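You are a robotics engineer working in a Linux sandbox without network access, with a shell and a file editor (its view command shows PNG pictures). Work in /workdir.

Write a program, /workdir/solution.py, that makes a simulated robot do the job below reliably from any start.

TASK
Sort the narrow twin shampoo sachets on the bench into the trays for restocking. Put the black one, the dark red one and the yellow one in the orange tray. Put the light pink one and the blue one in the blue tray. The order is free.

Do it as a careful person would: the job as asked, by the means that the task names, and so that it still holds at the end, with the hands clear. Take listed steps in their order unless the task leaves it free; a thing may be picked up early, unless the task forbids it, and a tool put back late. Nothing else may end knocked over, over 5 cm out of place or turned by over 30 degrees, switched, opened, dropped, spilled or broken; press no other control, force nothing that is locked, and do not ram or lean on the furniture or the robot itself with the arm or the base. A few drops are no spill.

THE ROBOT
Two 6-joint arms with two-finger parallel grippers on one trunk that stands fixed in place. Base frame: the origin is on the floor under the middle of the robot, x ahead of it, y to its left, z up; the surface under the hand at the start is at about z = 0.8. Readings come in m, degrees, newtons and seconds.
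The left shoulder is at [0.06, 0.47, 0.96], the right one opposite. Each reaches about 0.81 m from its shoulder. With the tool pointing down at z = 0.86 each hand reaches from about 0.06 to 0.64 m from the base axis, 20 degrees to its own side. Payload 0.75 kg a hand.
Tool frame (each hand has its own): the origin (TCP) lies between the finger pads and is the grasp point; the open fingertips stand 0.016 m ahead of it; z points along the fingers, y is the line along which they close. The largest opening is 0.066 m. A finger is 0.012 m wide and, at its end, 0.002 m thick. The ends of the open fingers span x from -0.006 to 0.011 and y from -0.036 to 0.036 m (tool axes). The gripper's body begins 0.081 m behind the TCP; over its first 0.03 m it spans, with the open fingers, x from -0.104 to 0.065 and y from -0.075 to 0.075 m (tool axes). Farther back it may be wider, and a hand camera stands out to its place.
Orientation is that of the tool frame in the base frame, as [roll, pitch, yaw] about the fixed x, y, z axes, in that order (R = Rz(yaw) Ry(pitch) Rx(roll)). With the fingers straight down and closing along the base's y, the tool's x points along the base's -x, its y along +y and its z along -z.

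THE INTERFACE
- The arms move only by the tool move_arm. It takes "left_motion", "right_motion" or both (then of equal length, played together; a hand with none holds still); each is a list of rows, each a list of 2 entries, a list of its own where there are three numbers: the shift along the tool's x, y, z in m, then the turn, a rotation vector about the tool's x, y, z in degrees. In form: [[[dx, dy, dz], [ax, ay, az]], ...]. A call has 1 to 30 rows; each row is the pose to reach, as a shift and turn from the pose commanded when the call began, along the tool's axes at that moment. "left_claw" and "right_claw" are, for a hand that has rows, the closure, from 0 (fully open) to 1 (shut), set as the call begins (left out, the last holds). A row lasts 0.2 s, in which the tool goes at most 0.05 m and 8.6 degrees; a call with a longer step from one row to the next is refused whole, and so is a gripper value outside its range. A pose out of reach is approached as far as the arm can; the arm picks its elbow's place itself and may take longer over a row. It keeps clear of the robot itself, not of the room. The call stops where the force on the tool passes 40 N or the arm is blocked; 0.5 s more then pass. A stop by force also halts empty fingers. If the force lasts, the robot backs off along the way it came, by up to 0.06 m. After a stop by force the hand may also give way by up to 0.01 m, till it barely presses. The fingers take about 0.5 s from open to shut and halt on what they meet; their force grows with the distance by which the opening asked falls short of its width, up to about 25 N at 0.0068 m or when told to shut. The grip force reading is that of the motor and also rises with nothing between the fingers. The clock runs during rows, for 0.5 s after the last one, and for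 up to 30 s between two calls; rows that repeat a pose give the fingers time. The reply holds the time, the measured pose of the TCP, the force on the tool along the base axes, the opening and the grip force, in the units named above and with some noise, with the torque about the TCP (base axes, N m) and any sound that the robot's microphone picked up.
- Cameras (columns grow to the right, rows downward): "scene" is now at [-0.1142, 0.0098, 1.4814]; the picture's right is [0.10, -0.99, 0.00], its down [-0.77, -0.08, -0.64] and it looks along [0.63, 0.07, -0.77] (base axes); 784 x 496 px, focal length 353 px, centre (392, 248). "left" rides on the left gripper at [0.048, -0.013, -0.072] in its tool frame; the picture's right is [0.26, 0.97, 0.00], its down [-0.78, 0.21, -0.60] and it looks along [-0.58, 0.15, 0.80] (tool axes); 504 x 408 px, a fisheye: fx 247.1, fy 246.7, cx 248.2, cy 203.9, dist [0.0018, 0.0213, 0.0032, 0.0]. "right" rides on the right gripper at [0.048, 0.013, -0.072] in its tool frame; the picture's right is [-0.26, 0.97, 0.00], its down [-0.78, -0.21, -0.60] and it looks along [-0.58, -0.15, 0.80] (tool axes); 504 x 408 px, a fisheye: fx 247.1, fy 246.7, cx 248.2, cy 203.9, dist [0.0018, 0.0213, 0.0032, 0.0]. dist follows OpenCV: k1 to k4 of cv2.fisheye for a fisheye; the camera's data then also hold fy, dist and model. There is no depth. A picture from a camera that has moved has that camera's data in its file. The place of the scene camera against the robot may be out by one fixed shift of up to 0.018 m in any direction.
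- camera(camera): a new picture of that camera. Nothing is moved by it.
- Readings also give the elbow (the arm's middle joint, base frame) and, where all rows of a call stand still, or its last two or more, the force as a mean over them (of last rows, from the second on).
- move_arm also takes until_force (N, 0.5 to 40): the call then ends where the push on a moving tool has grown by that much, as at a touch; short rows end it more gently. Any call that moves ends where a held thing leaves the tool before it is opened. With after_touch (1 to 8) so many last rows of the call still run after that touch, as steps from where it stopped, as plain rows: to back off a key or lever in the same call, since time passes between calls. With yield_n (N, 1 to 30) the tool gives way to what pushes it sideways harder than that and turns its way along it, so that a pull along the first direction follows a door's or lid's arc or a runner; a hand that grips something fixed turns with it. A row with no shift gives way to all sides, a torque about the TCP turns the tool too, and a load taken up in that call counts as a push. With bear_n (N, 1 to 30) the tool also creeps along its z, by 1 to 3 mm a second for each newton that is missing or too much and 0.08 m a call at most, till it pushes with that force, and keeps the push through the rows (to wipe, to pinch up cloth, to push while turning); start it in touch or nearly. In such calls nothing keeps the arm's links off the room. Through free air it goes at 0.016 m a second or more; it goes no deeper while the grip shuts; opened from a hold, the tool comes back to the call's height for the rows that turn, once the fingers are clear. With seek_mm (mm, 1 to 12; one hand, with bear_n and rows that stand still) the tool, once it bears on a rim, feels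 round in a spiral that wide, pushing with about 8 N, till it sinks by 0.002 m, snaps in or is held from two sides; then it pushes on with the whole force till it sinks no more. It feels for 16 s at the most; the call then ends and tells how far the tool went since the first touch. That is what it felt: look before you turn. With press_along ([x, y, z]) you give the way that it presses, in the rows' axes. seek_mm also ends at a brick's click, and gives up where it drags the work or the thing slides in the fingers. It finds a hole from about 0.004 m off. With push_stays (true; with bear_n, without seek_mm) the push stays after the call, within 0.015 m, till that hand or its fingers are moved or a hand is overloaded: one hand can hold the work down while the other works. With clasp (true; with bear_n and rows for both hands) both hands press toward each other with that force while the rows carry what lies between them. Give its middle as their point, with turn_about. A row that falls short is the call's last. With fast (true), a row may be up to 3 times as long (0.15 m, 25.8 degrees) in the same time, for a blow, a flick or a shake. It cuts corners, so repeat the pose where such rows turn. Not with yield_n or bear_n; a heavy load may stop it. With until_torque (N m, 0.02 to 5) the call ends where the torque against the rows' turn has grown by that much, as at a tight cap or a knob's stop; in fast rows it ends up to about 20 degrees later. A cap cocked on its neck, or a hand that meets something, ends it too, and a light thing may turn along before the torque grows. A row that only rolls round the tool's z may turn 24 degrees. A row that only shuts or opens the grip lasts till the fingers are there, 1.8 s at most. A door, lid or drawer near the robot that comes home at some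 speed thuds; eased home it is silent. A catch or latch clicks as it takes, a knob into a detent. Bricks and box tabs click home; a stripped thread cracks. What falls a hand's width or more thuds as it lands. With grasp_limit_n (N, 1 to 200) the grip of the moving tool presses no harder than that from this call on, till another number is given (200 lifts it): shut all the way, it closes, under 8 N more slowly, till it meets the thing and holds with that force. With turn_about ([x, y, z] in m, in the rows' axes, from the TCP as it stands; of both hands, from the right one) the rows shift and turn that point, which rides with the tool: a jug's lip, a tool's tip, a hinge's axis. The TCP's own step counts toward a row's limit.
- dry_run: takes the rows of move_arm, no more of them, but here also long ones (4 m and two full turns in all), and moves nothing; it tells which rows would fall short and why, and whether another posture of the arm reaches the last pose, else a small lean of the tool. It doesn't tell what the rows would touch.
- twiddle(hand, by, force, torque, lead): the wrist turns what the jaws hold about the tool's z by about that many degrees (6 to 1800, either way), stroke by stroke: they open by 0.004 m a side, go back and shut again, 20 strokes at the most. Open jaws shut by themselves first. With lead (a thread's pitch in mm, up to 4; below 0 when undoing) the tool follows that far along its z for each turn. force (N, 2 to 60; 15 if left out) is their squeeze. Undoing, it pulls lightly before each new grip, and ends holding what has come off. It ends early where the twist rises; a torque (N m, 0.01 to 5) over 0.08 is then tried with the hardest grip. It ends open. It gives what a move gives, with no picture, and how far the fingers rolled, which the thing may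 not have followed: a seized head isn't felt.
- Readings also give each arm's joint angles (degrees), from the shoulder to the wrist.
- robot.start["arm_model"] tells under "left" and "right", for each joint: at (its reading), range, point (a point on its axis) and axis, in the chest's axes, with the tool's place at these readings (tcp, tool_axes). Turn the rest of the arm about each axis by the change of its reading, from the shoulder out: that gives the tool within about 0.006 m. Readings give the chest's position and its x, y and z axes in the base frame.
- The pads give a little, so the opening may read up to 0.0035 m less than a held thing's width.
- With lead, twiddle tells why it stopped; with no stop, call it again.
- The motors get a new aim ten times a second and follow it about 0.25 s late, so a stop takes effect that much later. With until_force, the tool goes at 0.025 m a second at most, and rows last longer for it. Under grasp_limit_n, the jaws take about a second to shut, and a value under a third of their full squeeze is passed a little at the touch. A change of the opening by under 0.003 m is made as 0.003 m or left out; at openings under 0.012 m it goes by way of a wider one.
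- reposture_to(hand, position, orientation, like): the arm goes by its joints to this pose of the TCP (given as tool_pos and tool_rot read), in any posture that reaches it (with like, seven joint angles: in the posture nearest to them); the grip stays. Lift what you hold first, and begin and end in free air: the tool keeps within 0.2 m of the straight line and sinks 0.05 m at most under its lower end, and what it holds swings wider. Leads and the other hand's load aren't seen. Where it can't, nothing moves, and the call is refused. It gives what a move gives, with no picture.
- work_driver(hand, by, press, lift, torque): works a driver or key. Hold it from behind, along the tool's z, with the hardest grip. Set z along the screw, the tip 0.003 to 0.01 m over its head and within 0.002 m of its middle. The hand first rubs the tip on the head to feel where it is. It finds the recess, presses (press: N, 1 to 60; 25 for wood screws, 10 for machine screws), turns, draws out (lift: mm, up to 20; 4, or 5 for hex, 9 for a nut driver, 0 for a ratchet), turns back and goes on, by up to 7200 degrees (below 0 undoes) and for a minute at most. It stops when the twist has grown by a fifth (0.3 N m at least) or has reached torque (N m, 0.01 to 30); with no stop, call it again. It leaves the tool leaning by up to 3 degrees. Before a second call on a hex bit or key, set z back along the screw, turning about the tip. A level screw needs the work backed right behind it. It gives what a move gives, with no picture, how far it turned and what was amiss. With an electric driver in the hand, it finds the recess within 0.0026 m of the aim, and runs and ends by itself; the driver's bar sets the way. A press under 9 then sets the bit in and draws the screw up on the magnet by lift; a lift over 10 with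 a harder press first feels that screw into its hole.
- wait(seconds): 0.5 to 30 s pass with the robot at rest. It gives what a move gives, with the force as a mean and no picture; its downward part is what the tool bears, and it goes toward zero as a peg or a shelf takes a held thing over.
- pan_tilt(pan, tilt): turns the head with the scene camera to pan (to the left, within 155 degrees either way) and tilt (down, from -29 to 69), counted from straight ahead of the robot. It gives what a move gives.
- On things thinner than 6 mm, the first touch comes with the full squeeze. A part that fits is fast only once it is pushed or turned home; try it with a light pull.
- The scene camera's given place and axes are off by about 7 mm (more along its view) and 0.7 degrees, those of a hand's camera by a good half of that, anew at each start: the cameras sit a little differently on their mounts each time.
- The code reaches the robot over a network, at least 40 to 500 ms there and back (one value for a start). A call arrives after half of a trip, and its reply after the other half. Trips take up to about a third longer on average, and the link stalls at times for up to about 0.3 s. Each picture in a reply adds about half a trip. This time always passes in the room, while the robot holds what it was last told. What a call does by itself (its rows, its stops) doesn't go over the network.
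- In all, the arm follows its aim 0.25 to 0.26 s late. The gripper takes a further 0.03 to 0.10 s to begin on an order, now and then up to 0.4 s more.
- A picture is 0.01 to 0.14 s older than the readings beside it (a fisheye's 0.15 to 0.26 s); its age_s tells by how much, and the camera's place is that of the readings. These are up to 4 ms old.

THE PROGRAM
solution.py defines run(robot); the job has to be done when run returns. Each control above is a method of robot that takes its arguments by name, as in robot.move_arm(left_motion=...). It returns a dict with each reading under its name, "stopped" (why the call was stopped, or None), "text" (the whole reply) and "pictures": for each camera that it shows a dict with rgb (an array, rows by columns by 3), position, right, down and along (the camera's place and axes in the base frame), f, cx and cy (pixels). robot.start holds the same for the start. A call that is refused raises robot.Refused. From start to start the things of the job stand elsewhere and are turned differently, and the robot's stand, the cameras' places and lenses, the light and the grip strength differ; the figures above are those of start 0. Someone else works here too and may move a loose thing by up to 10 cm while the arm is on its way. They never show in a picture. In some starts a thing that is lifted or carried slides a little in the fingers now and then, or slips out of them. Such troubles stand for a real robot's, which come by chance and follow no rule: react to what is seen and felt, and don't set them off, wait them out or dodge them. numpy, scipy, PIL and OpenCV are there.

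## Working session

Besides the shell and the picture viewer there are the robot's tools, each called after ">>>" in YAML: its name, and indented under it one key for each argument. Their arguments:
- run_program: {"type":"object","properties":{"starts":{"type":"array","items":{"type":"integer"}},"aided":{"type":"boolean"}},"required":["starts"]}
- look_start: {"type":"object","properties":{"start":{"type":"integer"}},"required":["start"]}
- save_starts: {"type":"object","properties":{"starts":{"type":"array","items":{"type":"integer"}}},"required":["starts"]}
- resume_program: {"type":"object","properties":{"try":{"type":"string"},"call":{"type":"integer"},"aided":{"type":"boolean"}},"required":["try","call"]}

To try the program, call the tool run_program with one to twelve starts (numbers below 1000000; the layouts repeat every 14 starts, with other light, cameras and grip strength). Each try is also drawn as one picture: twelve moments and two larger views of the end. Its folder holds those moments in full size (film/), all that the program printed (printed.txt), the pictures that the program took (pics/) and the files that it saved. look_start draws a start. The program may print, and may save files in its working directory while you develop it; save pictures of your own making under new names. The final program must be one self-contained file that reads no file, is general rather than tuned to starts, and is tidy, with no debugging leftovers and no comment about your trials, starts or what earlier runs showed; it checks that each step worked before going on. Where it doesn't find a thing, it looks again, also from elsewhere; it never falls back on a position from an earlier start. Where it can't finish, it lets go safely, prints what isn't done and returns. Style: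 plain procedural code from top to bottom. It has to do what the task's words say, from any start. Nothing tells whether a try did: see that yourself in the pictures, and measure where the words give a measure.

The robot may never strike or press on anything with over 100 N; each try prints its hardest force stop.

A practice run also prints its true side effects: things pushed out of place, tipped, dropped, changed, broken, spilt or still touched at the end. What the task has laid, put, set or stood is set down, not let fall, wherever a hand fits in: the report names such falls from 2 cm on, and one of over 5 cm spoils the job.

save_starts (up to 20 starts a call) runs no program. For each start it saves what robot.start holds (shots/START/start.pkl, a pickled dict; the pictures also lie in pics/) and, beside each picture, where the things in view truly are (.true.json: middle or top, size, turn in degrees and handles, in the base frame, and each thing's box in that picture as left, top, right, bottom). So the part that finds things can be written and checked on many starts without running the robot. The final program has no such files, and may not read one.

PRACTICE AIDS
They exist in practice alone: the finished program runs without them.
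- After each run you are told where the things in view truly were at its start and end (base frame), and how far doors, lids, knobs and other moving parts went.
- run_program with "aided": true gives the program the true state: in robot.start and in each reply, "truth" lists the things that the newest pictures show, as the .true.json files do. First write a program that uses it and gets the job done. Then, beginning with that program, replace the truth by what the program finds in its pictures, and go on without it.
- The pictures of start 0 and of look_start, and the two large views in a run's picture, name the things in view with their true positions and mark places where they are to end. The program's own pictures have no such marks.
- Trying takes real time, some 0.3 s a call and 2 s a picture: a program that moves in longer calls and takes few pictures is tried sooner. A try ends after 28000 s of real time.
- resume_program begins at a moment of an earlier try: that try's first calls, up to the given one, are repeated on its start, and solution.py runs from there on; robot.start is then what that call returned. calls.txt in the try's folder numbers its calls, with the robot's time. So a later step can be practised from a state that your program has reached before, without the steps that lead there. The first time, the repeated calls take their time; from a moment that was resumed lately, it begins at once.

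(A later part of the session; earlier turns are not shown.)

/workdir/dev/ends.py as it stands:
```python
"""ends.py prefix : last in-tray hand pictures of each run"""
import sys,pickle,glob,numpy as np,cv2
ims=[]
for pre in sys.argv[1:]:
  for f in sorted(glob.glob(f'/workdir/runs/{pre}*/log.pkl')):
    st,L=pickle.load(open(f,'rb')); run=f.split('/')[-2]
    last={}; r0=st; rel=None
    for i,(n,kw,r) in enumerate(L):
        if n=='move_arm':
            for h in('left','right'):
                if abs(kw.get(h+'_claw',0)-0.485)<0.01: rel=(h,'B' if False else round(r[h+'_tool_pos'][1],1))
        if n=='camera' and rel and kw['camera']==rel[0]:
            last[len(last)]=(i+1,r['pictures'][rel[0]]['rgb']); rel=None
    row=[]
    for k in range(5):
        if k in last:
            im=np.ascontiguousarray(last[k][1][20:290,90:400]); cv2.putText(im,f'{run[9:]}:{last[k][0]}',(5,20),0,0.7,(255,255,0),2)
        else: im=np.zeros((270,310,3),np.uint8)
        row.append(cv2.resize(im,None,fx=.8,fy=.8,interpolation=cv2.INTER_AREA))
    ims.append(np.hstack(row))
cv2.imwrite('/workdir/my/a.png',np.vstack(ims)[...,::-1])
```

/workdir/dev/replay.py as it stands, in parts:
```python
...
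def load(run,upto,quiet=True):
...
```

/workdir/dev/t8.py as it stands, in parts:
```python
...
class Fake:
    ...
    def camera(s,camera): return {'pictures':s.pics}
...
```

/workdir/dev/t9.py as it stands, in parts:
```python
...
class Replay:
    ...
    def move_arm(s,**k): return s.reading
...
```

View /workdir/my/a.png

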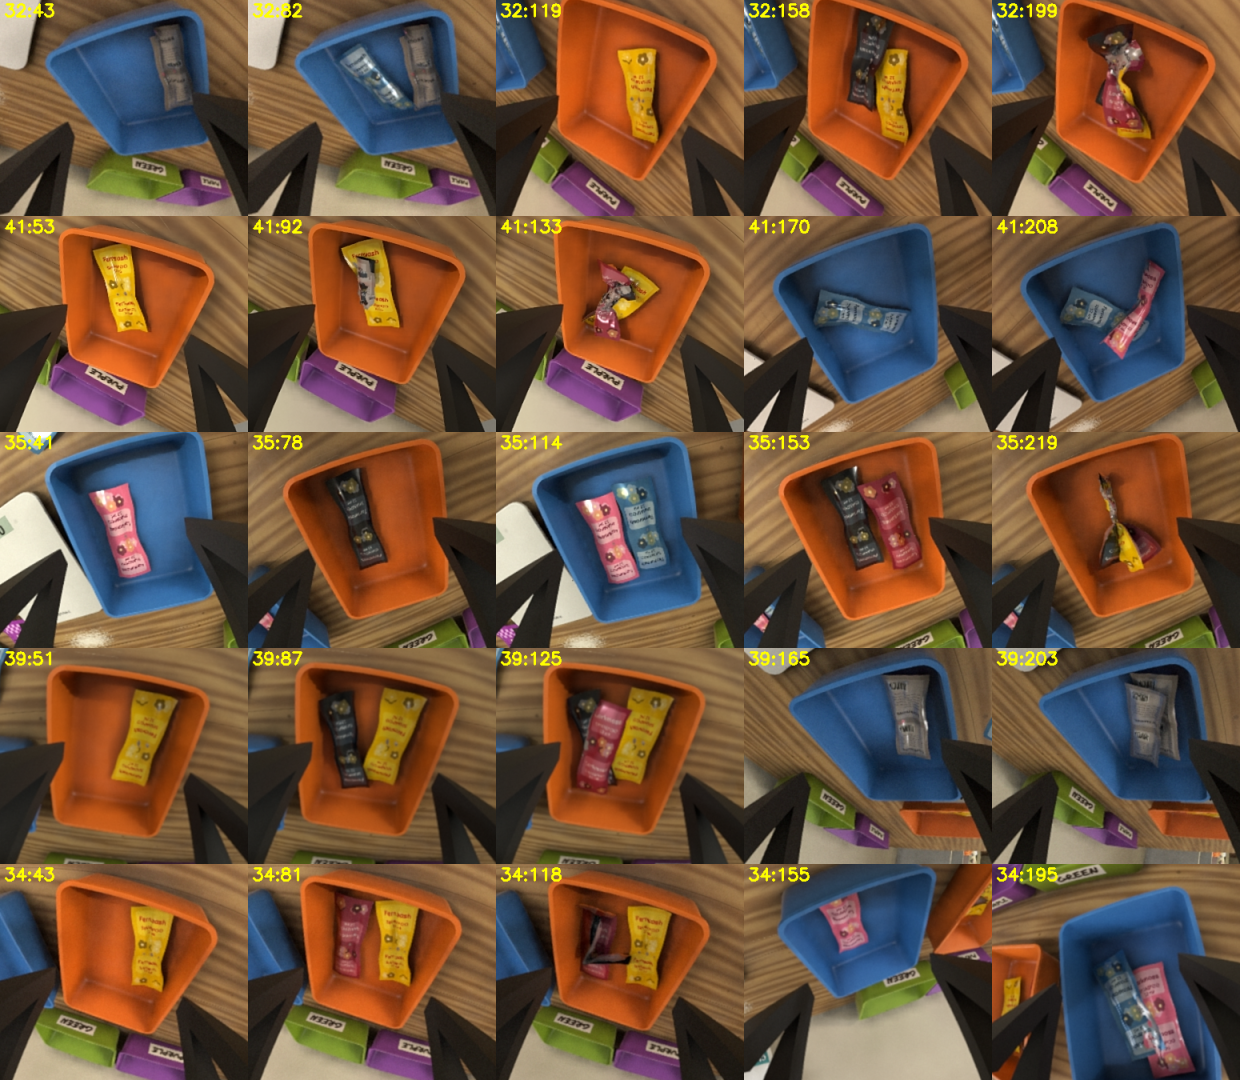

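```bash
cd /workdir/dev; cat g2.py; python g2.py 016; python g2.py 020; diff <(sed -n '/^def pinch/,/^def holds/p' main_v5.py) <(sed -n '/^def pinch/,/^def holds/p' main.py); grep -n "PINCH\|FOLD" main_v5.py
```

```text
"""each hold: opening/force sequence"""
import sys,pickle,glob,numpy as np
for pre in sys.argv[1:]:
  for f in sorted(glob.glob(f'/workdir/runs/{pre}*/log.pkl')):
    st,L=pickle.load(open(f,'rb')); run=f.split('/')[-2]; cur=None
    for i,(n,kw,r) in enumerate(L):
        if n!='move_arm': continue
        h='left' if 'left_motion' in kw else 'right'
        if r[h+'_opening']<0.015:
            if cur is None: cur=[f'{run[4:]} {i+1} {h[0]}']
            cur.append(f"{1000*r[h+'_opening']:.1f}/{r[h+'_finger_force']:.1f}"+('!' if r['stopped'] and 'left the tool' in r['stopped'] else '')+('S' if kw.get(h+'_claw')==1 else ''))
        elif cur is not None:
            print(' '.join(cur)); cur=None
start13 20 r 4.5/2.0 4.5/2.1 4.5/1.6 4.5/1.6 4.5/1.8 4.5/1.5 4.5/2.1 4.5/2.1 4.5/1.8
start13 57 r 4.8/2.3! 4.8/2.5 4.8/3.1 4.8/2.4 4.8/2.8 4.8/2.5 4.8/3.0 4.8/2.3 4.8/2.0
start13 102 l 4.2/1.7 4.2/1.8 4.2/1.1 4.2/1.7 4.2/1.5 3.9/1.1 3.9/0.9 3.9/1.1 3.9/1.0 3.9/1.8
start13 138 l 4.5/1.7 4.2/1.7 4.2/1.3 4.2/1.9 4.2/1.3 4.2/0.8 4.2/0.9 4.2/1.0 4.2/1.0 4.2/0.2
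start13 176 l 4.5/2.6 4.5/2.3 4.5/2.0 4.5/1.4 4.5/2.3 4.5/1.7 4.5/1.6 4.5/2.1 4.5/1.9
start16 19 l 4.2/1.1! 4.2/0.6 4.3/1.7 4.3/0.6 4.2/1.5 4.2/1.1 4.2/1.5 4.0/1.5 4.0/0.7
start16 56 l 3.7/2.7 3.6/1.7 3.6/1.6 3.7/1.7 3.7/1.8 3.7/2.3 3.7/1.9 3.7/1.1 3.7/1.8 3.7/2.3
start16 94 r 4.6/3.2 4.5/3.3 4.5/3.4 4.5/2.3 4.5/2.9 4.5/2.9 4.5/2.4 4.5/3.3 4.5/2.9
start16 132 r 3.0/2.3 2.9/2.4 2.9/2.1 2.9/2.2 2.9/2.0 3.0/2.8 3.0/2.8 3.0/2.5 3.0/2.7 3.0/2.7
start16 208 r 4.3/1.5 4.3/1.7 4.3/1.1 4.2/1.3 4.2/1.4 4.3/1.7 4.3/1.7
start16 237 l 4.2/0.9 4.0/0.6 4.0/0.7 4.0/0.0 4.0/0.0 4.0/0.0 4.0/0.1 4.0/0.1 4.0/0.1 4.0/0.1
start16 274 l 3.4/2.3 3.4/2.1 3.3/1.8 3.3/1.8 3.4/1.8 3.3/1.6 3.3/1.7 3.3/2.4
start18 21 r 1.9/20.8 4.6/1.3 4.6/1.8 4.6/1.4 4.6/2.4 4.6/1.5 4.6/2.1 4.6/1.8 4.6/1.9
start18 56 r 4.6/2.0 4.6/1.7 4.6/1.4 4.6/1.8 4.6/1.6 4.6/2.3 4.6/2.0 4.6/1.2 4.6/2.0 4.6/2.0 4.6/2.3
start18 105 l 4.3/1.3! 4.3/0.9 4.6/1.5 4.6/2.0 4.6/2.0 4.6/2.0 4.6/2.0 4.6/1.2 4.6/1.4 4.6/2.2 4.6/1.7
start18 146 l 4.6/1.9 4.6/1.9 4.6/1.6 4.3/1.9 4.3/1.2 4.3/1.6 4.3/0.9 4.3/1.5 4.3/1.6
start18 184 l 4.3/2.4 4.3/2.0 4.3/1.5 4.3/1.9 4.3/1.3 4.3/1.9 4.3/2.0 4.3/2.0 4.3/1.6 4.3/2.0
start20 20 l 4.3/1.6 4.1/0.8 4.1/1.7 4.1/1.1 4.1/1.0 4.1/0.8 4.1/1.4 4.1/1.4 4.1/1.2
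start20 58 l 4.1/1.7 4.1/1.4 4.1/2.0 4.1/1.8 4.1/1.0 3.9/1.1 3.9/0.8 3.9/1.7 3.9/1.1 3.9/1.7
start20 94 l 4.4/1.7 4.3/0.9 4.3/0.6 4.3/1.0 4.3/0.9 4.3/0.8 4.3/1.1 4.3/0.8 4.3/0.9
start20 132 r 3.9/0.0 4.8/2.8 4.8/1.8 4.8/3.0 4.8/2.6 4.8/3.3 4.8/2.2 4.8/2.8
start20 167 r 4.8/2.8 4.6/2.8 4.6/2.5 4.4/1.7 4.3/2.0 4.3/1.8 4.3/2.1 4.3/1.7 4.3/2.0
start21 20 r 4.6/2.2 4.6/1.5 4.6/2.1 4.6/2.1 4.6/2.1 4.6/1.8 4.6/1.7
start21 56 r 3.8/0.1 4.0/0.5 4.0/0.8 4.1/0.5 4.1/0.8 4.1/0.9 4.1/0.6 4.1/0.8 4.1/0.9
start21 93 r 5.6/5.4 4.6/2.1 4.6/2.1 4.4/1.9 4.3/1.4 4.3/1.5 4.3/2.2 4.3/1.5 4.3/1.1
start21 132 r 4.2/3.7 4.0/3.5! 4.0/3.7 4.0/3.4 3.8/2.7 3.8/2.7 3.8/3.0 3.8/3.0 3.8/3.1 3.8/2.4 3.8/2.5
start21 173 l 4.7/3.0 4.2/1.7! 4.2/1.2 4.2/1.2 4.1/1.3 4.1/1.2 4.1/1.1 3.8/0.8 3.8/0.6 3.8/0.6 3.8/1.0 3.8/0.2 3.8/0.4
start22 23 r 4.6/2.1 4.6/1.7 4.6/1.4 4.6/1.9 4.3/1.6 4.3/1.5 4.3/1.6 4.3/2.3
start22 59 r 4.6/2.4! 4.6/2.4 4.6/1.9 4.6/2.1 4.6/1.9 4.6/2.0 4.6/1.1 4.3/2.0 4.3/1.8 4.3/1.9 4.3/1.4
start22 102 l 4.3/1.1 4.3/1.9 4.3/1.8 4.3/1.3 4.3/1.7 4.3/1.9 4.3/1.5 4.3/1.3 4.3/1.7
start22 144 l 4.3/1.3 4.3/1.9 4.6/2.2 4.6/2.3 4.6/2.0 4.6/2.0 4.6/2.1 4.6/1.5 4.6/2.3
start22 180 l 4.6/4.3 4.0/1.1! 4.0/0.9 3.6/1.1 3.3/0.0 3.3/0.1 3.3/0.1 3.3/0.2 3.3/0.0 3.3/0.2 3.3/0.1
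start22 219 l 4.0/1.6 4.0/2.4 4.0/2.1 4.0/1.4 4.0/2.1 4.0/1.6 4.0/1.9 4.0/2.0 4.0/1.4
start30 23 l 6.3/1.1 1.9/17.2S 1.9/16.6 1.9/16.7 1.9/16.5 1.9/16.8 1.9/16.6 1.9/16.6 1.9/16.3 1.9/16.5
start30 59 l 5.2/1.4 1.9/7.4S 1.9/8.1 1.9/6.9 1.9/6.4 1.9/5.8 1.9/6.2 1.5/5.2 1.5/5.1
start30 96 r 6.7/2.1 1.9/16.1S 1.9/16.4 1.9/16.1 1.9/16.5 1.9/16.8 1.9/16.1 1.9/16.1 1.9/16.8 1.9/16.5
start30 135 r 6.3/3.0 1.9/16.8S 1.9/16.5 2.6/3.7 2.6/3.3 2.6/3.7 2.6/2.8 2.6/2.8 2.6/3.1 3.0/4.0
start30 173 l 5.6/0.2 1.9/6.4S 1.9/6.7 1.9/7.1 1.9/7.0 1.9/6.6 1.9/6.3 1.9/7.0 1.9/6.9
start31 20 l 5.6/1.4 2.1/6.4S 2.2/4.1 2.2/4.2 2.1/3.6 2.0/4.0 2.0/3.8 2.2/4.9 2.0/3.9
start31 56 l 6.2/1.8! 6.2/2.2 2.0/17.5S 2.0/18.0 2.0/17.7 2.0/17.8 2.0/18.0 2.0/18.0 2.0/18.1 2.0/18.1 2.0/17.7
start31 102 r 5.7/0.0 1.5/17.8S 1.5/18.0 1.5/18.6 1.5/19.3 1.5/18.7 1.5/18.5 1.0/16.8 1.4/18.3 1.5/19.0
start31 139 r 5.5/2.5 2.0/6.3S 2.0/6.6 2.0/6.6 2.0/6.5 2.0/6.0 2.0/7.0 2.0/6.5 2.0/6.6 2.0/6.3
start31 179 l 6.3/0.8 2.0/16.5S 2.0/16.4 2.0/16.6 2.0/16.2 1.8/15.9 1.8/16.1 1.8/16.0 2.0/16.7
start32 22 r 6.3/1.1 2.0/18.3S 2.0/18.1 2.0/17.8 2.0/17.5 2.0/17.9 2.0/18.1 2.0/18.0 2.0/17.6
start32 59 r 6.3/0.0 2.0/16.9S 2.0/17.3 2.0/17.5 2.0/17.1 2.0/17.9 2.0/17.0 2.0/17.1 2.0/17.9 2.0/17.5 2.0/17.3 2.0/17.1
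start32 98 l 6.0/2.7! 6.0/1.9 2.0/19.2S 2.0/18.8 2.0/19.1 2.0/19.0 2.0/18.7 2.0/19.4 2.0/18.8 2.0/19.0 2.0/19.5
start32 137 l 6.0/2.7! 6.0/2.1 2.0/6.5S 2.0/7.7 2.0/7.0 2.0/7.0 2.0/4.4 1.8/4.5 1.8/5.0 1.8/4.7 1.8/4.9
start32 176 l 6.3/2.4 2.0/17.9S 2.0/18.1 2.0/18.1 2.0/17.9 2.0/17.6 2.0/17.6 2.0/17.5 2.0/18.1 2.0/17.6 2.0/18.1 2.0/18.2 2.0/17.8
start34 24 l 6.0/0.3 2.0/19.3S 2.0/19.4 2.0/18.9 2.0/18.8 2.0/19.0 2.0/19.0 1.8/18.7 1.8/18.1
start34 60 l 5.5/1.2 1.8/7.5S 1.8/6.5 1.5/6.5 1.8/6.3 1.8/6.8 1.5/6.6 1.5/5.9 1.5/5.8 1.5/6.0 1.5/5.4
start34 98 l 6.3/0.4 2.0/18.4S 2.0/18.4 1.8/18.1 1.8/18.3 2.0/18.5 2.0/18.8 1.8/18.2 2.0/17.8 2.0/18.3
start34 136 r 6.5/2.1 2.0/15.5S 2.0/15.7 2.0/15.4 2.0/15.9 2.0/15.9 2.0/15.9 2.0/15.6 2.0/15.9
start34 172 r 6.3/2.8! 6.3/2.1 2.0/18.5S 2.0/18.9 2.0/18.7 2.0/18.4 2.0/18.6 2.0/19.0 2.0/18.1 2.0/18.5 2.0/18.7 2.0/18.9
start35 22 r 5.2/0.7 2.0/7.8S 2.0/7.9 2.0/7.8 2.0/7.1 1.6/6.7 1.8/7.4 2.0/7.1
start35 59 r 5.4/2.1 2.2/7.3S 2.3/3.4 2.3/2.9 2.3/2.4 2.3/2.8 2.3/2.8 2.3/2.7 2.3/3.1
start35 95 r 5.9/0.4 1.8/20.3S 1.6/20.1 1.6/19.3 1.8/19.7 1.8/19.7 1.8/20.0 1.6/20.1 1.6/19.4
start35 132 r 6.1/0.0 2.0/19.1S 2.0/18.7 2.0/18.4 2.0/18.1 2.9/10.7 2.2/2.4 3.1/5.9 2.3/3.8 2.3/3.7 2.3/2.8
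start35 170 l 6.1/0.7! 6.1/1.4 2.0/18.3S 2.0/18.3 2.0/17.9 2.0/17.7 2.0/18.6 2.0/18.7 2.0/17.9
start35 199 r 5.2/0.2 2.0/6.8S 2.0/7.4 2.0/6.8 2.0/7.3 2.0/7.4 2.0/6.9 2.0/6.4 2.0/6.5 2.0/7.1
start36 20 r 6.1/3.2 1.9/18.3S 1.9/17.8 1.9/18.4 1.9/17.9 1.9/18.2 1.9/18.2 1.9/18.8 1.9/18.1
start36 56 r 6.4/1.2 1.9/17.1S 1.9/17.8 1.9/17.4 1.9/17.0 1.9/17.4 1.9/17.2 1.9/17.1 1.9/16.7 1.9/17.0 1.9/16.9
start36 98 l 6.4/0.8 1.9/17.4S 1.9/17.4 1.9/16.7 1.9/17.0 1.9/17.3 1.9/17.0 1.9/16.7 1.9/16.9 1.9/16.7
start36 135 l 1.9/14.4 1.9/19.2S 1.9/19.2 1.9/18.6 1.9/19.0 1.9/18.8 1.9/19.1 1.9/18.8 1.9/19.1 1.6/18.2 1.6/18.3
start36 173 l 5.8/1.2 1.9/20.4S 1.9/19.1 1.9/19.7 1.9/19.8 1.9/19.8 1.9/19.9 1.9/18.9 1.9/20.1 1.9/19.7
start39 30 l 6.5/1.3 1.9/16.5S 1.9/16.6 1.9/16.6 1.9/16.8 1.9/16.7 1.9/16.3 1.9/16.4 1.9/16.2 1.9/16.7 1.9/16.2
start39 67 l 5.7/1.9 1.9/6.7S 1.9/6.9 1.9/7.2 1.9/6.9 1.9/7.0 1.9/6.7 1.9/7.0 1.9/7.1 1.9/7.1
start39 105 l 5.9/0.2 1.9/19.3S 1.9/19.5 1.9/19.7 1.9/19.6 1.9/19.6 1.9/19.5 1.9/19.9 1.9/19.9 1.9/19.6
start39 146 r 5.7/2.7 2.4/6.5S 2.4/6.9 2.4/6.1 1.9/5.4 1.9/5.6 2.2/5.8 2.4/6.6 1.9/6.1
start39 182 r 6.2/0.0 1.9/17.9S 1.9/17.3 1.9/18.0 1.9/17.7 1.9/17.2 1.9/17.3 1.9/17.4 1.9/18.0 1.9/17.9 1.9/17.3
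start41 29 l 6.3/1.9 1.9/18.5S 1.9/17.5 1.9/17.9 1.9/18.0 1.9/18.0 1.7/18.0 1.5/16.9 1.5/17.0 1.5/16.9 1.5/16.3 1.5/16.8 1.5/17.6
start41 69 l 6.5/0.4 1.9/17.3S 1.9/16.6 1.9/17.1 1.9/17.0 1.9/16.8 1.9/17.4 1.9/17.1 1.9/17.0 1.7/16.4 1.9/16.6
start41 111 l 6.3/3.1 1.9/17.7S 1.9/17.6 1.9/18.0 1.9/17.4 1.9/17.5 1.9/17.3 1.9/17.3 1.9/18.0 1.9/17.6 1.9/17.3 1.9/17.5
start41 149 r 6.1/3.0! 6.1/2.9 2.1/20.1S 1.9/19.8 1.9/19.1 1.9/19.4 1.9/19.4 1.9/19.5 1.9/19.2 1.9/19.3 1.9/19.9
start41 188 r 6.5/2.5 1.9/16.8S 2.1/16.6 1.9/16.3 1.9/16.4 1.9/16.6 1.9/16.4 1.9/15.8 1.9/16.7 1.9/16.3
2c2
<     """Closes the fingers, easing their tips off the surface as far as they stick on it. Tells whether they closed."""
---
>     """Doubles the sachet up, easing the fingertips off the bench as far as they stick on it, and grips it gently."""
7c7
<         set_opening(state, hand, PINCH_OPENING)
---
>         set_opening(state, hand, FOLD_OPENING)
9c9,13
<         if opening(state, hand) < PINCH_OPENING + 0.005:
---
>         if opening(state, hand) < FOLD_OPENING + 0.005:
>             break
>     for _ in range(3):
>         stand(state, hand, 2, grasp_limit_n=GRIP_FORCE, **{hand + "_claw": 1})
>         if not state["reading"]["stopped"]:
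11,123d14
<     return opening(state, hand) < 0.02
< 
< 
< def park(state, hand):
<     """Takes the hand up and to its own side, out of the other arm's way and the scene camera's view."""
<     place = shoulder(state, hand) + [0.16, 0, 0.17]
<     if np.linalg.norm(pose(state, hand)[0] - place) > 0.05:
<         lift(state, hand, CARRY_Z - 0.02)
<         move(state, hand, place, tool_axes(180))
< 
< 
< # ---------------------------------------------------------------- pictures
< 
< def project(picture, points):
<     x, y, z = np.moveaxis((points - picture["position"]) @ picture["axes"], -1, 0)
<     if picture.get("model") == "fisheye":
<         radius = np.hypot(x, y) + 1e-9
<         angle = np.arctan2(radius, z)
<         scale = angle * np.polyval([*picture["dist"][::-1], 1], angle ** 2) / radius
<     else:
<         scale = 1 / np.maximum(z, 1e-6)
<     return np.stack([picture["cx"] + picture["f"] * scale * x,
<                      picture["cy"] + picture.get("fy", picture["f"]) * scale * y], -1)
< 
< 
< def take_picture(state, camera):
<     """A new picture, with each pixel's redness, yellowness and lightness counted from those of the bench's wood."""
<     picture = dict(state["robot"].camera(camera=camera)["pictures"][camera])
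<     picture["position"] = np.array(picture["position"], float)
<     picture["axes"] = np.column_stack([picture["right"], picture["down"], picture["along"]])
<     red, green, blue = np.moveaxis(np.log(cv2.GaussianBlur(np.float32(picture["rgb"]), (0, 0), 0.7) + 8), -1, 0)
<     tones = np.dstack([red - green, green - blue, (red + green + blue) / 3])
<     sample = tones[::3, ::3].reshape(-1, 3)
<     sample = sample[sample[:, 2] > 3.9]
<     wood = state["wood"].get(camera, np.array([0.28, 0.44, 4.65]))
<     for radius in (0.14, 0.10, 0.08, 0.06):
<         alike = sample[np.abs(sample[:, :2] - wood[:2]).max(1) < radius]
<         if len(alike) > 600:
<             wood = np.median(alike, axis=0)
<     state["wood"][camera] = wood
<     picture["tones"] = np.float32(tones - wood)
<     picture["open"] = np.ones(tones.shape[:2], np.uint8)
<     return picture
< 
< 
< def measure_mount(state, hand, picture):
<     """Finds from the open fingertips in the picture how far the camera sits off its given place on the hand."""
<     position, axes = read_pose(state, hand)
<     jaw = opening(state, hand) / 2
<     _, patches = cv2.connectedComponents(np.uint8(picture["tones"][..., 2] < -0.62), connectivity=4)
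<     tips, seen = [], []
<     for side in (-1, 1):
<         tip = np.array([0.008, side * (jaw + 0.001), 0.017])
<         local = np.array([tip, tip + [0.001, -side * 0.0007, 0.001], [0.002, side * (jaw + 0.004), 0]])
<         expected, beyond, pad = project(picture, position + local @ axes.T)
<         column, row = np.round(pad).astype(int)
<         around = patches[row - 8:row + 9, column - 8:column + 9]
<         if not around.any():
<             return
<         pixels = np.argwhere(patches == np.bincount(around[around > 0]).argmax())[:, ::-1]
<         pixels = pixels[np.linalg.norm(pixels - expected, axis=1) < 50]
<         if not len(pixels):
<             return
<         outward = pixels @ (beyond - expected) / np.linalg.norm(beyond - expected)
<         tips.append(tip)
<         seen.append(pixels[outward > outward.max() - 1.5].mean(0))
<     fit = least_squares(lambda shift: (project(picture, position + (tips + shift) @ axes.T) - seen).ravel(),
<                         np.zeros(3), x_scale=0.001)
<     if np.abs(fit.fun).max() < 2 and np.abs(fit.x).max() < 0.014:
<         state["mount"][hand].append(fit.x)
< 
< 
< def hand_picture(state, hand):
<     """A picture from the hand, with the camera's place corrected and the fingers masked."""
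<     picture = take_picture(state, hand)
<     if opening(state, hand) > FULL_OPENING - 0.002:
<         measure_mount(state, hand, picture)
<     position, read_axes = read_pose(state, hand)
<     axes = pose(state, hand)[1]
<     mount = np.median(state["mount"][hand], axis=0) if state["mount"][hand] else 0
<     picture["position"] = position + axes @ ((picture["position"] - position) @ read_axes - mount)
<     picture["axes"] = axes @ read_axes.T @ picture["axes"]
<     jaw = opening(state, hand) / 2
<     for side in (-1, 1):
<         outline = np.array([[x, side * (jaw + thick), z]
<                             for z, low, high, width in zip(np.linspace(0.017, -0.05, 12), np.linspace(-0.006, -0.031, 12),
<                                                            np.linspace(0.009, 0.033, 12), np.linspace(0.003, 0.031, 12))
<                             for x in (low, high) for thick in (0, width)])
<         pixels = np.int32(project(picture, position + outline @ axes.T))
<         pixels = np.vstack([pixels, pixels + [0, len(picture["open"])]])
<         cv2.fillConvexPoly(picture["open"], cv2.convexHull(pixels), 0)
<     rows, columns = np.indices(picture["open"].shape)
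<     picture["open"][np.hypot(columns - picture["cx"], rows - picture["cy"]) > picture["f"] * 1.05] = 0
<     picture["open"] = cv2.erode(picture["open"], np.ones((7, 7), np.uint8))
<     return picture
< 
< 
< def colour_masks(tones, blur):
<     """Sorts pixels by colour. Pink and dark red are told apart by their surroundings, blur pixels wide."""
<     red, yellow, light = np.moveaxis(tones, -1, 0)
<     reddish = (red - yellow > 0.33) & (red > -0.12) & (yellow < -0.2) & (yellow > -0.62 - 0.3 * red)
<     pinkish = cv2.GaussianBlur(np.float32(reddish * (light - red + 0.3)), (0, 0), blur) > 0
<     purple = (red > -0.2) & (yellow < -0.62 - 0.3 * red)
<     deep_blue = (red < -0.48) & (yellow < 0.52 * red - 0.31)
<     blue = (red < -0.35) & (yellow < -0.28) & (light > -0.9) & ~deep_blue
<     grey = (red + yellow < -0.33) & (red > -0.42) & (red < 0) & (yellow < -0.15) & ~(reddish | blue)
<     black = (grey & (light < -0.3)) | ((light < -0.85) & (red < 0.05) & ~deep_blue & ~blue)
<     return {"yellow": (yellow > 0.33) & (red > -0.33) & (red < 0.17) & (light > -0.7),
<             "light pink": reddish & pinkish, "dark red": reddish & ~pinkish, "blue": blue, "black": black,
<             "orange tray": (red > 0.24) & (yellow > -0.08), "blue tray": deep_blue, "pale": grey & ~black,
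<             "back": grey, "purple": purple,
<             "wood": ((np.abs(red) < 0.17) & (np.abs(yellow) < 0.25) & (red + yellow > -0.27) & (light > -0.85)
<                      & (np.abs(red - 0.6 * yellow) < 0.16))}
42:PINCH_OPENING = 0.004  # holds a sachet doubled up without creasing it
273:        set_opening(state, hand, PINCH_OPENING)
275:        if opening(state, hand) < PINCH_OPENING + 0.005:
```

```bash
cd /workdir/dev; python ends.py 016; ls ../runs | tr '\n' ' '
```

```text
002_start0 003_start0 004_start3 005_start0 006_start0 006_start1 006_start10 006_start11 006_start2 006_start3 006_start4 006_start5 006_start6 006_start7 006_start8 006_start9 007_start0 008_start0 009_start1 009_start2 009_start6 009_start7 010_start12 010_start13 010_start17 010_start18 010_start19 010_start22 010_start23 010_start24 011_start19 011_start24 012_start13 012_start16 012_start18 012_start20 012_start21 012_start22 012_start23 012_start25 013_start13 014_start20 015_start23 016_start13 016_start16 016_start18 016_start20 016_start21 016_start22 017_start28 017_start29 017_start30 017_start31 017_start32 017_start33 017_start34 018_start19 018_start24 019_start19 019_start24 020_start30 020_start31 020_start32 020_start34 020_start35 020_start36 020_start39 020_start41 
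```

View /workdir/my/a.png

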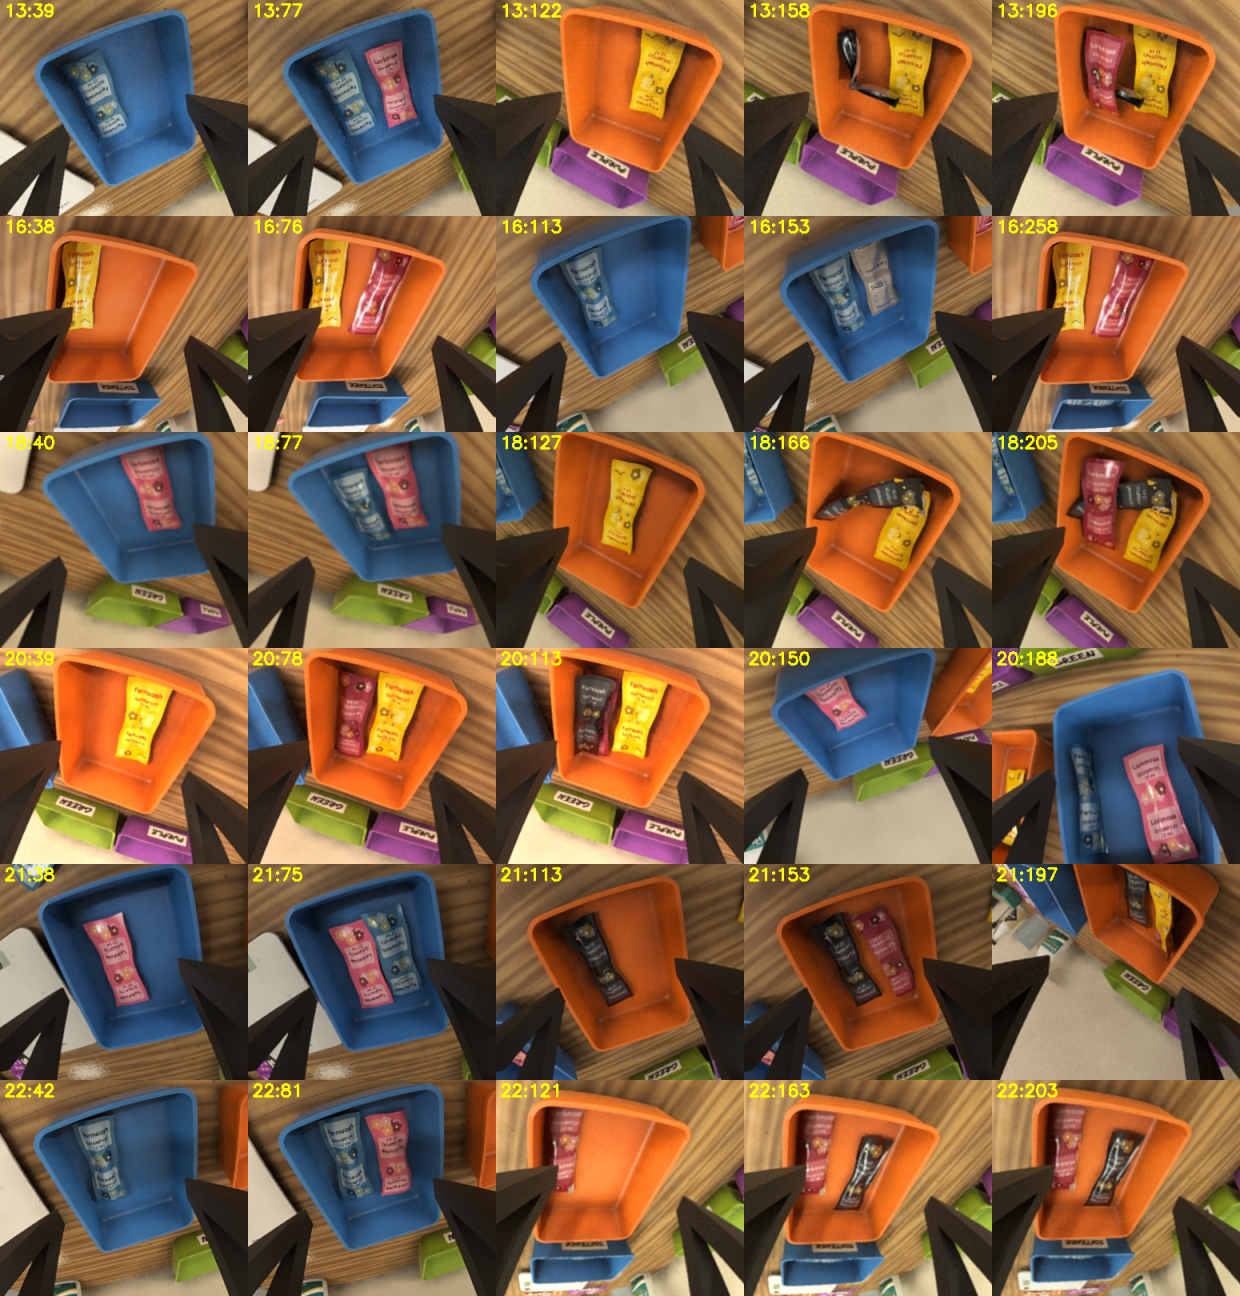

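```bash
cd /workdir/dev; cat show.py; python show.py 020_start32 186 200; python show.py 020_start35 206 220;  python show.py 020_start41 80 93; python show.py 020_start34 106 119; cat ../runs/020_start32/calls.txt | sed -n 188,200p | cut -c1-200
```

```text
import sys,pickle,numpy as np
np.set_printoptions(precision=4,suppress=True,linewidth=220)
st,L=pickle.load(open(f'/workdir/runs/{sys.argv[1]}/log.pkl','rb'))
a,b=int(sys.argv[2]),int(sys.argv[3])
for i,(n,kw,r) in enumerate(L[a-1:b],a):
    if n=='camera': print(i,'camera',kw['camera']); continue
    hs=[h for h in('left','right') if h+'_motion' in kw or kw.get('hand')==h]
    o={k:(round(v,3) if isinstance(v,float) else v) for k,v in kw.items() if 'motion' not in k}
    s=f"{i} {r['time_s']:.1f} {n[:4]} {o}"
    for h in hs:
        rows=kw.get(h+'_motion',[[[0]*3]*2])
        s+=f" {h[0]} n{len(rows)} d{(np.array(rows[-1][0])*1000).round(0)} -> {np.array(r[h+'_tool_pos'])} F{np.array(r[h+'_wrist_force'])} op {r[h+'_opening']} g {r[h+'_finger_force']}"
    print(s,(r['stopped'] or '')[:50])
186 288.5 move {} l n2 d[ 2.  2. -3.] -> [0.5732 0.0056 0.9052] F[ 1.8 -1.  -2.6] op 0.002 g 18.1 
187 290.0 move {} l n4 d[13. 12. 20.] -> [0.572  0.0044 0.8929] F[-24.3  24.9  -2.6] op 0.002 g 17.6 
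188 292.0 move {} l n7 d[17. 18. 36.] -> [0.5722 0.0025 0.8547] F[ 0.9 -1.6  4.9] op 0.002 g 18.1 
189 293.1 move {} l n2 d[2. 4. 4.] -> [0.571  0.0037 0.8449] F[-16.1  15.8   1.4] op 0.002 g 18.2 
190 294.2 move {} l n2 d[-3. -2. -3.] -> [0.5712 0.0035 0.845 ] F[ 4.6 -5.4  3.3] op 0.002 g 17.8 
191 295.2 move {'grasp_limit_n': 200, 'left_claw': 0.485} l n1 d[0 0 0] -> [0.571  0.0034 0.8448] F[-16.1  14.7   0. ] op 0.034 g 0.1 
192 296.2 move {} l n2 d[0 0 0] -> [0.5712 0.0035 0.8449] F[-15.6  14.   -0.2] op 0.034 g 0.1 
193 297.7 move {} l n4 d[-16.  -5. -22.] -> [0.5727 0.0129 0.8453] F[ 14.7 -15.   -7. ] op 0.034 g 0.0 
194 299.1 move {} l n4 d[-11. -13. -20.] -> [0.5746 0.012  0.8673] F[-1.7  1.1 -8.2] op 0.034 g 0.1 
195 300.2 move {'grasp_limit_n': 200, 'left_claw': 0.212} l n1 d[0 0 0] -> [0.5747 0.0122 0.8682] F[ 0.6 -1.2 -8.2] op 0.052 g 0.1 
196 301.4 move {} l n3 d[-16. -15. -30.] -> [0.5762 0.0116 0.9108] F[ 25.3 -23.7  -1.7] op 0.052 g 0.1 
197 302.4 move {'grasp_limit_n': 200, 'left_claw': 0.0} l n1 d[0 0 0] -> [0.5759 0.0116 0.9114] F[ 16.9 -17.7  -1.5] op 0.066 g 0.1 
198 304.0 move {} l n5 d[ 43.  19. -97.] -> [0.4901 0.0521 0.9602] F[ 17.3 -18.   -0.6] op 0.066 g 0.0 
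199 camera left
200 309.0 move {} l n19 d[  33.  367. -375.] -> [0.2157 0.4775 1.1276] F[ 2.7 -2.2 -9.6] op 0.066 g 0.1 
206 293.4 move {} r n5 d[-56.  32.  68.] -> [ 0.5618 -0.0744  0.9157] F[-22.  -16.3  -1.7] op 0.002 g 6.9 
207 camera right
208 295.4 move {} r n6 d[ 13. -13.  36.] -> [ 0.5634 -0.0728  0.8749] F[-25.3 -19.5  -3.5] op 0.002 g 6.4 
209 297.0 move {} r n5 d[ 7. -6. 28.] -> [ 0.564  -0.0724  0.8494] F[-1.9 -2.3  4.2] op 0.002 g 6.5 
210 297.9 move {} r n2 d[ 2. -1.  4.] -> [ 0.5639 -0.0733  0.8434] F[-11.5  -9.    1.8] op 0.002 g 7.1 
211 298.9 move {'grasp_limit_n': 200, 'right_claw': 0.485} r n1 d[0 0 0] -> [ 0.5637 -0.0734  0.8432] F[-9.6 -8.5  0.9] op 0.034 g 0.0 
212 299.9 move {} r n2 d[0 0 0] -> [ 0.5637 -0.0734  0.843 ] F[-8.  -7.4  1.7] op 0.034 g 0.1 
213 301.2 move {} r n4 d[ -5.  -2. -25.] -> [ 0.5577 -0.0792  0.8391] F[25.6 23.4 -4.1] op 0.034 g 0.0 
214 302.6 move {} r n4 d[ -9.   5. -26.] -> [ 0.5603 -0.0819  0.866 ] F[20.5 17.9 -3.7] op 0.034 g 0.0 
215 303.5 move {'grasp_limit_n': 200, 'right_claw': 0.212} r n1 d[0 0 0] -> [ 0.5602 -0.0821  0.8663] F[ 6.8  5.9 -5.5] op 0.052 g 0.0 
216 304.7 move {} r n3 d[-11.  10. -47.] -> [ 0.5603 -0.0828  0.9176] F[25.6 21.4  0.5] op 0.052 g 0.0 
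217 305.7 move {'grasp_limit_n': 200, 'right_claw': 0.0} r n1 d[0 0 0] -> [ 0.5604 -0.0831  0.9178] F[23.2 20.2 -1.2] op 0.0661 g 0.0 
218 307.2 move {} r n5 d[ 49. -10. -74.] -> [ 0.4905 -0.095   0.9719] F[21.3 18.8  3.2] op 0.0661 g 0.0 
219 camera right
220 311.7 move {} r n18 d[ 125. -401. -250.] -> [ 0.2156 -0.4746  1.1338] F[7.  2.1 1.3] op 0.0661 g 0.1 
80 124.4 move {} l n6 d[23. 23. 36.] -> [0.6698 0.1968 0.8758] F[ 0.3 -0.3  4.4] op 0.0017 g 16.4 
81 126.4 move {} l n6 d[ 9.  9. 31.] -> [0.6722 0.1951 0.8435] F[-18.2   7.5   2.6] op 0.0019 g 16.6 
82 127.5 move {'grasp_limit_n': 200, 'left_claw': 0.485} l n1 d[0 0 0] -> [0.6725 0.195  0.8432] F[-0.4 -0.4  4.7] op 0.0338 g 0.2 
83 128.7 move {} l n2 d[0 0 0] -> [0.6724 0.1952 0.8428] F[-1.8  0.2  3.5] op 0.0338 g 0.0 
84 130.2 move {} l n4 d[-10.   1. -21.] -> [0.6683 0.2027 0.8381] F[ 21.5 -10.3  -4.1] op 0.0338 g 0.0 
85 131.9 move {} l n4 d[-11.  -8. -23.] -> [0.6702 0.2036 0.8599] F[12.9 -6.7 -5.9] op 0.0338 g 0.0 
86 133.1 move {'grasp_limit_n': 200, 'left_claw': 0.212} l n1 d[0 0 0] -> [0.6708 0.2038 0.8632] F[-26.1  11.6  -3.3] op 0.0519 g 0.2 stopped in row 1 (left hand): the force on the too
87 134.0 move {'grasp_limit_n': 200, 'left_claw': 0.212} l n1 d[0 0 0] -> [0.6716 0.2035 0.862 ] F[19.2 -8.2  1.3] op 0.0519 g 0.1 
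88 135.6 move {} l n4 d[-19. -19. -53.] -> [0.6724 0.2029 0.904 ] F[ 33.8 -15.4   0.5] op 0.0519 g 0.0 
89 136.7 move {} l n2 d[ -6.  -6. -15.] -> [0.6714 0.2028 0.9204] F[ 32.5 -13.9   1.5] op 0.0519 g 0.1 
90 137.9 move {'grasp_limit_n': 200, 'left_claw': 0.0} l n1 d[0 0 0] -> [0.6713 0.2025 0.9207] F[ 31.  -14.7   0.8] op 0.0657 g 0.0 
91 139.7 move {} l n5 d[ 62.  28. -89.] -> [0.5704 0.2245 0.9641] F[ 21.8 -10.3   0.6] op 0.0657 g 0.1 
92 camera left
93 144.4 move {} l n17 d[ 186.  274. -318.] -> [0.2162 0.4745 1.1336] F[ 4.   1.6 -2.8] op 0.0657 g 0.1 
106 camera left
107 191.2 move {} l n2 d[ 1. -7.  1.] -> [0.6131 0.0977 0.9202] F[-25.2  19.1  -3.5] op 0.0018 g 18.2 
108 193.2 move {} l n6 d[24. 11. 35.] -> [0.6106 0.0977 0.8773] F[-27.7  20.1  -2.4] op 0.002 g 17.8 
109 195.1 move {} l n5 d[10.  5. 29.] -> [0.6134 0.0956 0.8493] F[-8.8  7.5  3.6] op 0.002 g 18.3 
110 196.9 move {'grasp_limit_n': 200, 'left_claw': 0.485} l n1 d[0 0 0] -> [0.6134 0.0955 0.8489] F[-3.1  1.4  0. ] op 0.0338 g 0.0 
111 198.2 move {} l n2 d[0 0 0] -> [0.6134 0.0955 0.8489] F[-3.7  1.6  0.2] op 0.0338 g 0.1 
112 199.8 move {} l n4 d[ -9.   7. -19.] -> [0.6109 0.1056 0.8384] F[ 24.7 -17.1  -5.5] op 0.0338 g 0.0 
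113 201.7 move {} l n5 d[-15.  -5. -26.] -> [0.6125 0.1066 0.8638] F[-1.8  1.8 -8.7] op 0.0338 g 0.1 
114 203.0 move {'grasp_limit_n': 200, 'left_claw': 0.212} l n1 d[0 0 0] -> [0.6131 0.1065 0.8668] F[-3.8  1.6 -7.5] op 0.0517 g 0.0 
115 204.5 move {} l n3 d[-21.  -8. -48.] -> [0.6156 0.1072 0.9229] F[ 29.3 -19.2   0.8] op 0.0517 g 0.2 
116 205.8 move {'grasp_limit_n': 200, 'left_claw': 0.0} l n1 d[0 0 0] -> [0.6158 0.1078 0.9227] F[ 29.6 -20.1   1. ] op 0.0658 g 0.1 
117 207.7 move {} l n5 d[ 65.  27. -87.] -> [0.5232 0.1565 0.964 ] F[ 18.1 -12.5  -0.8] op 0.0658 g 0.0 
118 camera left
119 212.8 move {} l n17 d[ 236.  245. -319.] -> [0.2156 0.4735 1.1306] F[ 2.  -1.4 -8.6] op 0.0658 g 0.1 
188 292.0 s move_arm
189 293.1 s move_arm
190 294.2 s move_arm
191 295.2 s move_arm
192 296.2 s move_arm
193 297.7 s move_arm
194 299.1 s move_arm
195 300.2 s move_arm
196 301.4 s move_arm
197 302.4 s move_arm
198 304.0 s move_arm
199 304.2 s camera
200 309.0 s move_arm
```

```bash
cd /workdir/dev; cp ../solution.py sol_v7dev.py; cat > t40.py <<'EOF'
"""t40.py RUN CALL N : a solution that repeats the next N calls of the run, with a hand picture after each"""
import sys,pickle
run,call,n=sys.argv[1],int(sys.argv[2]),int(sys.argv[3])
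st,L=pickle.load(open(f'/workdir/runs/{run}/log.pkl','rb'))
calls=[(a,k) for a,k,_ in L[call:call+n] if a=='move_arm']
import json, numpy as np
calls=json.loads(json.dumps(calls,default=lambda o:o.tolist() if hasattr(o,'tolist') else float(o)))
open('/workdir/solution.py','w').write(f'''
CALLS={calls!r}
def run(robot):
    h='left' if 'left_motion' in CALLS[0][1] else 'right'
    robot.camera(camera=h)
    for a,k in CALLS:
        r=robot.move_arm(**k)
        print(r[h+'_tool_pos'],r[h+'_opening'],r['stopped'])
        robot.camera(camera=h)
''')
EOF
python t40.py 020_start32 190 8
```

```text
(no output)
```

>>> resume_program:
  try: "020_start32"
  call: 190
  aided: true

```text
start 32: the program ran to its end; ended at 306 s after 17 calls; force stops 2, the hardest at 40 N; side effects: none; picture: runs/021_start32/film.png
truly, at the start (base frame, m): shampoo twin sachet middle [0.437, -0.152, 0.808], turned 174.0 degrees; softener tray middle [0.656, -0.197, 0.83], turned 48.0 degrees; shampoo twin sachet middle [0.388, 0.229, 0.809], turned 16.0 degrees; orange powder tray middle [0.587, 0.044, 0.83], turned -161.0 degrees; shampoo twin sachet middle [0.31, -0.249, 0.808], turned 47.0 degrees; shampoo twin sachet middle [0.267, -0.034, 0.809], turned 101.0 degrees; shampoo twin sachet middle [0.513, 0.249, 0.808], turned -98.0 degrees
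truly, at the end (base frame, m): shampoo twin sachet middle [0.674, -0.209, 0.809]; softener tray middle [0.656, -0.197, 0.83], turned 48.0 degrees; shampoo twin sachet middle [0.58, 0.05, 0.818]; orange powder tray middle [0.586, 0.043, 0.83], turned -161.0 degrees; shampoo twin sachet middle [0.566, 0.043, 0.823]; shampoo twin sachet middle [0.606, 0.049, 0.816]; left bench drawer middle [0.407, 0.163, 0.664], slid to 0.0 (shut 0.0, open 0.33); kitchen scale tare button middle [0.514, -0.49, 0.819], slid to -0.0 (shut 0.0, open 0.002)
truly, parts that move: spray bottle trigger turns from 0 (shut) to 20 (open) degrees: -0 at the start, -0 to -0 on the way, -0 at the end; left bench drawer slides from 0 (shut) to 330 (open) mm: 0 at the start, 0 to 0 on the way, 0 at the end; kitchen scale tare button slides from 0 (shut) to 2 (open) mm: -0 at the start, -0 to -0 on the way, -0 at the end
[0.5711, 0.0036, 0.8449] 0.034 None
[0.5713, 0.0036, 0.845] 0.034 None
[0.5725, 0.0124, 0.846] 0.034 None
[0.5746, 0.0114, 0.8684] 0.034 None
[0.5749, 0.0114, 0.8703] 0.052 None
[0.5761, 0.0112, 0.9109] 0.052 None
[0.5765, 0.0114, 0.9112] 0.066 None
[0.4903, 0.0526, 0.9603] 0.066 None
```

```bash
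cd /workdir/dev; cp sol_v7dev.py ../solution.py; ls ../runs/021_start32 ../runs/021_start32/pics; cat > mont.py <<'EOF'
"""mont.py RUN [RUN...] : the hand pictures of the runs, one row (or more) a run"""
import sys,glob,cv2,numpy as np
rows=[]
for run in sys.argv[1:]:
    fs=[f for f in sorted(glob.glob(f'/workdir/runs/{run}/pics/*.png')) if 'scene' not in f]
    ims=[]
    for f in fs:
        im=cv2.imread(f)[20:380,60:440].copy(); cv2.putText(im,run[:3]+' '+f.split('/')[-1][:-4],(5,20),0,0.6,(0,255,255),2); ims.append(cv2.resize(im,None,fx=.8,fy=.8,interpolation=cv2.INTER_AREA))
    while len(ims)%5: ims.append(0*ims[0])
    rows+=[np.hstack(ims[i:i+5]) for i in range(0,len(ims),5)]
cv2.imwrite('/workdir/my/a.png',np.vstack(rows))
EOF
python mont.py 021_start32
```

```text
../runs/021_start32:
calls.txt
film
film.png
pics
printed.txt
solution.py

../runs/021_start32/pics:
224_left.json
224_left.png
226_left.json
226_left.png
228_left.json
228_left.png
230_left.json
230_left.png
232_left.json
232_left.png
234_left.json
234_left.png
236_left.json
236_left.png
238_left.json
238_left.png
241_left.json
241_left.png
```

View /workdir/my/a.png

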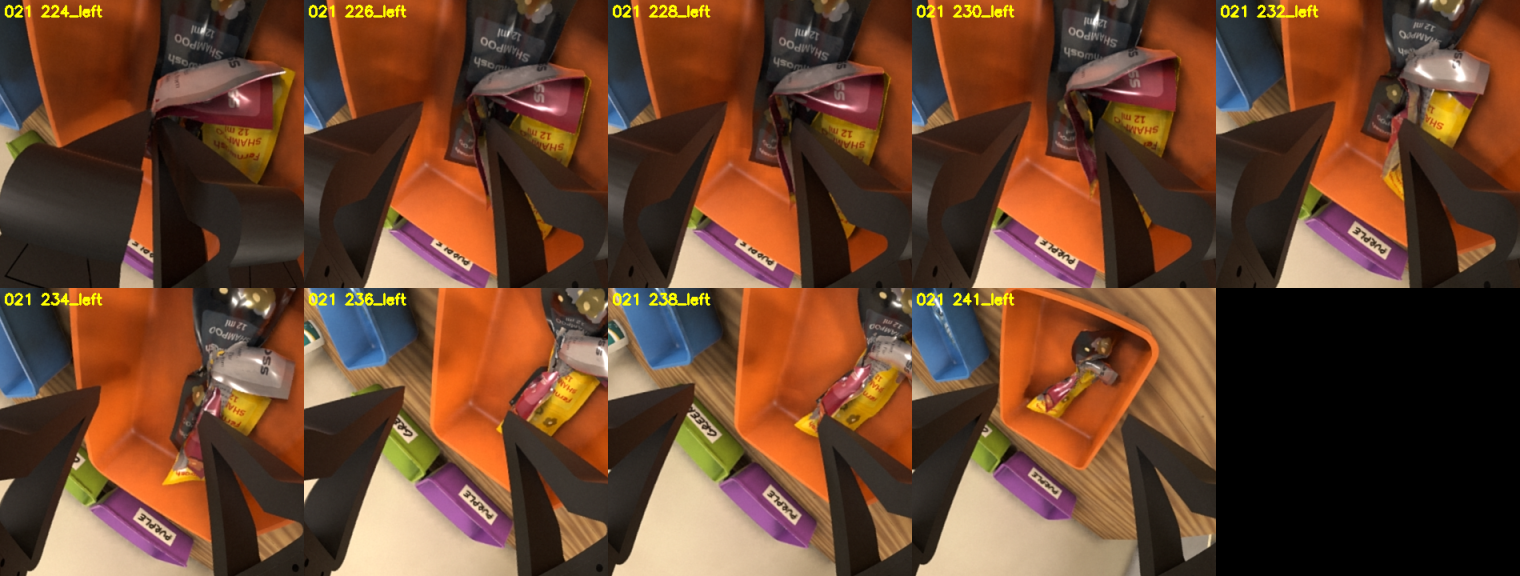

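```bash
cd /workdir/dev; cat > t41.py <<'EOF'
"""t41.py HAND MODE : release experiments from a moment just before the release"""
import sys
open('/workdir/solution.py','w').write(f'''
import numpy as np
from scipy.spatial.transform import Rotation
H={sys.argv[1]!r}; MODE={sys.argv[2]!r}
def run(robot):
    s=dict(r=robot.start)
    def go(d=(0,0,0),n=1,**k):
        R=Rotation.from_euler("xyz",s['r'][H+"_tool_rot"],degrees=True).as_matrix()
        rows=[[(np.array(d)*min(1,(i+1)/max(1,n-1))@R).tolist(),[0,0,0]] for i in range(n)]
        s['r']=r=robot.move_arm(**{{H+"_motion":rows}},**k)
        print(r['time_s'],r[H+'_tool_pos'],r[H+'_opening'],r[H+'_finger_force'],r['stopped'])
    def op(w): go(grasp_limit_n=200,**{{H+"_claw":1-w/0.066}})
    def pic(): robot.camera(camera=H)
    if 'u' in MODE:
        z=s['r'][H+'_tool_pos'][2]
        for _ in range(3):
            if s['r'][H+'_tool_pos'][2]<z+0.007: go((0,0,z+0.01-s['r'][H+'_tool_pos'][2]),3)
    if 's' in MODE:
        op(0.006); op(0.012); pic(); op(0.02)
    op(0.034); go(n=2); pic()
    z=s['r'][H+'_tool_pos'][2]
    for _ in range(3):
        if s['r'][H+'_tool_pos'][2]<z+0.016: go((0,0,z+0.024-s['r'][H+'_tool_pos'][2]),4)
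    pic(); op(0.045); go((0,0,0.05),3); op(0.066); pic(); go((-0.06,0,0.05),5); pic()
''')
EOF
python t41.py left s
```

```text
(no output)
```

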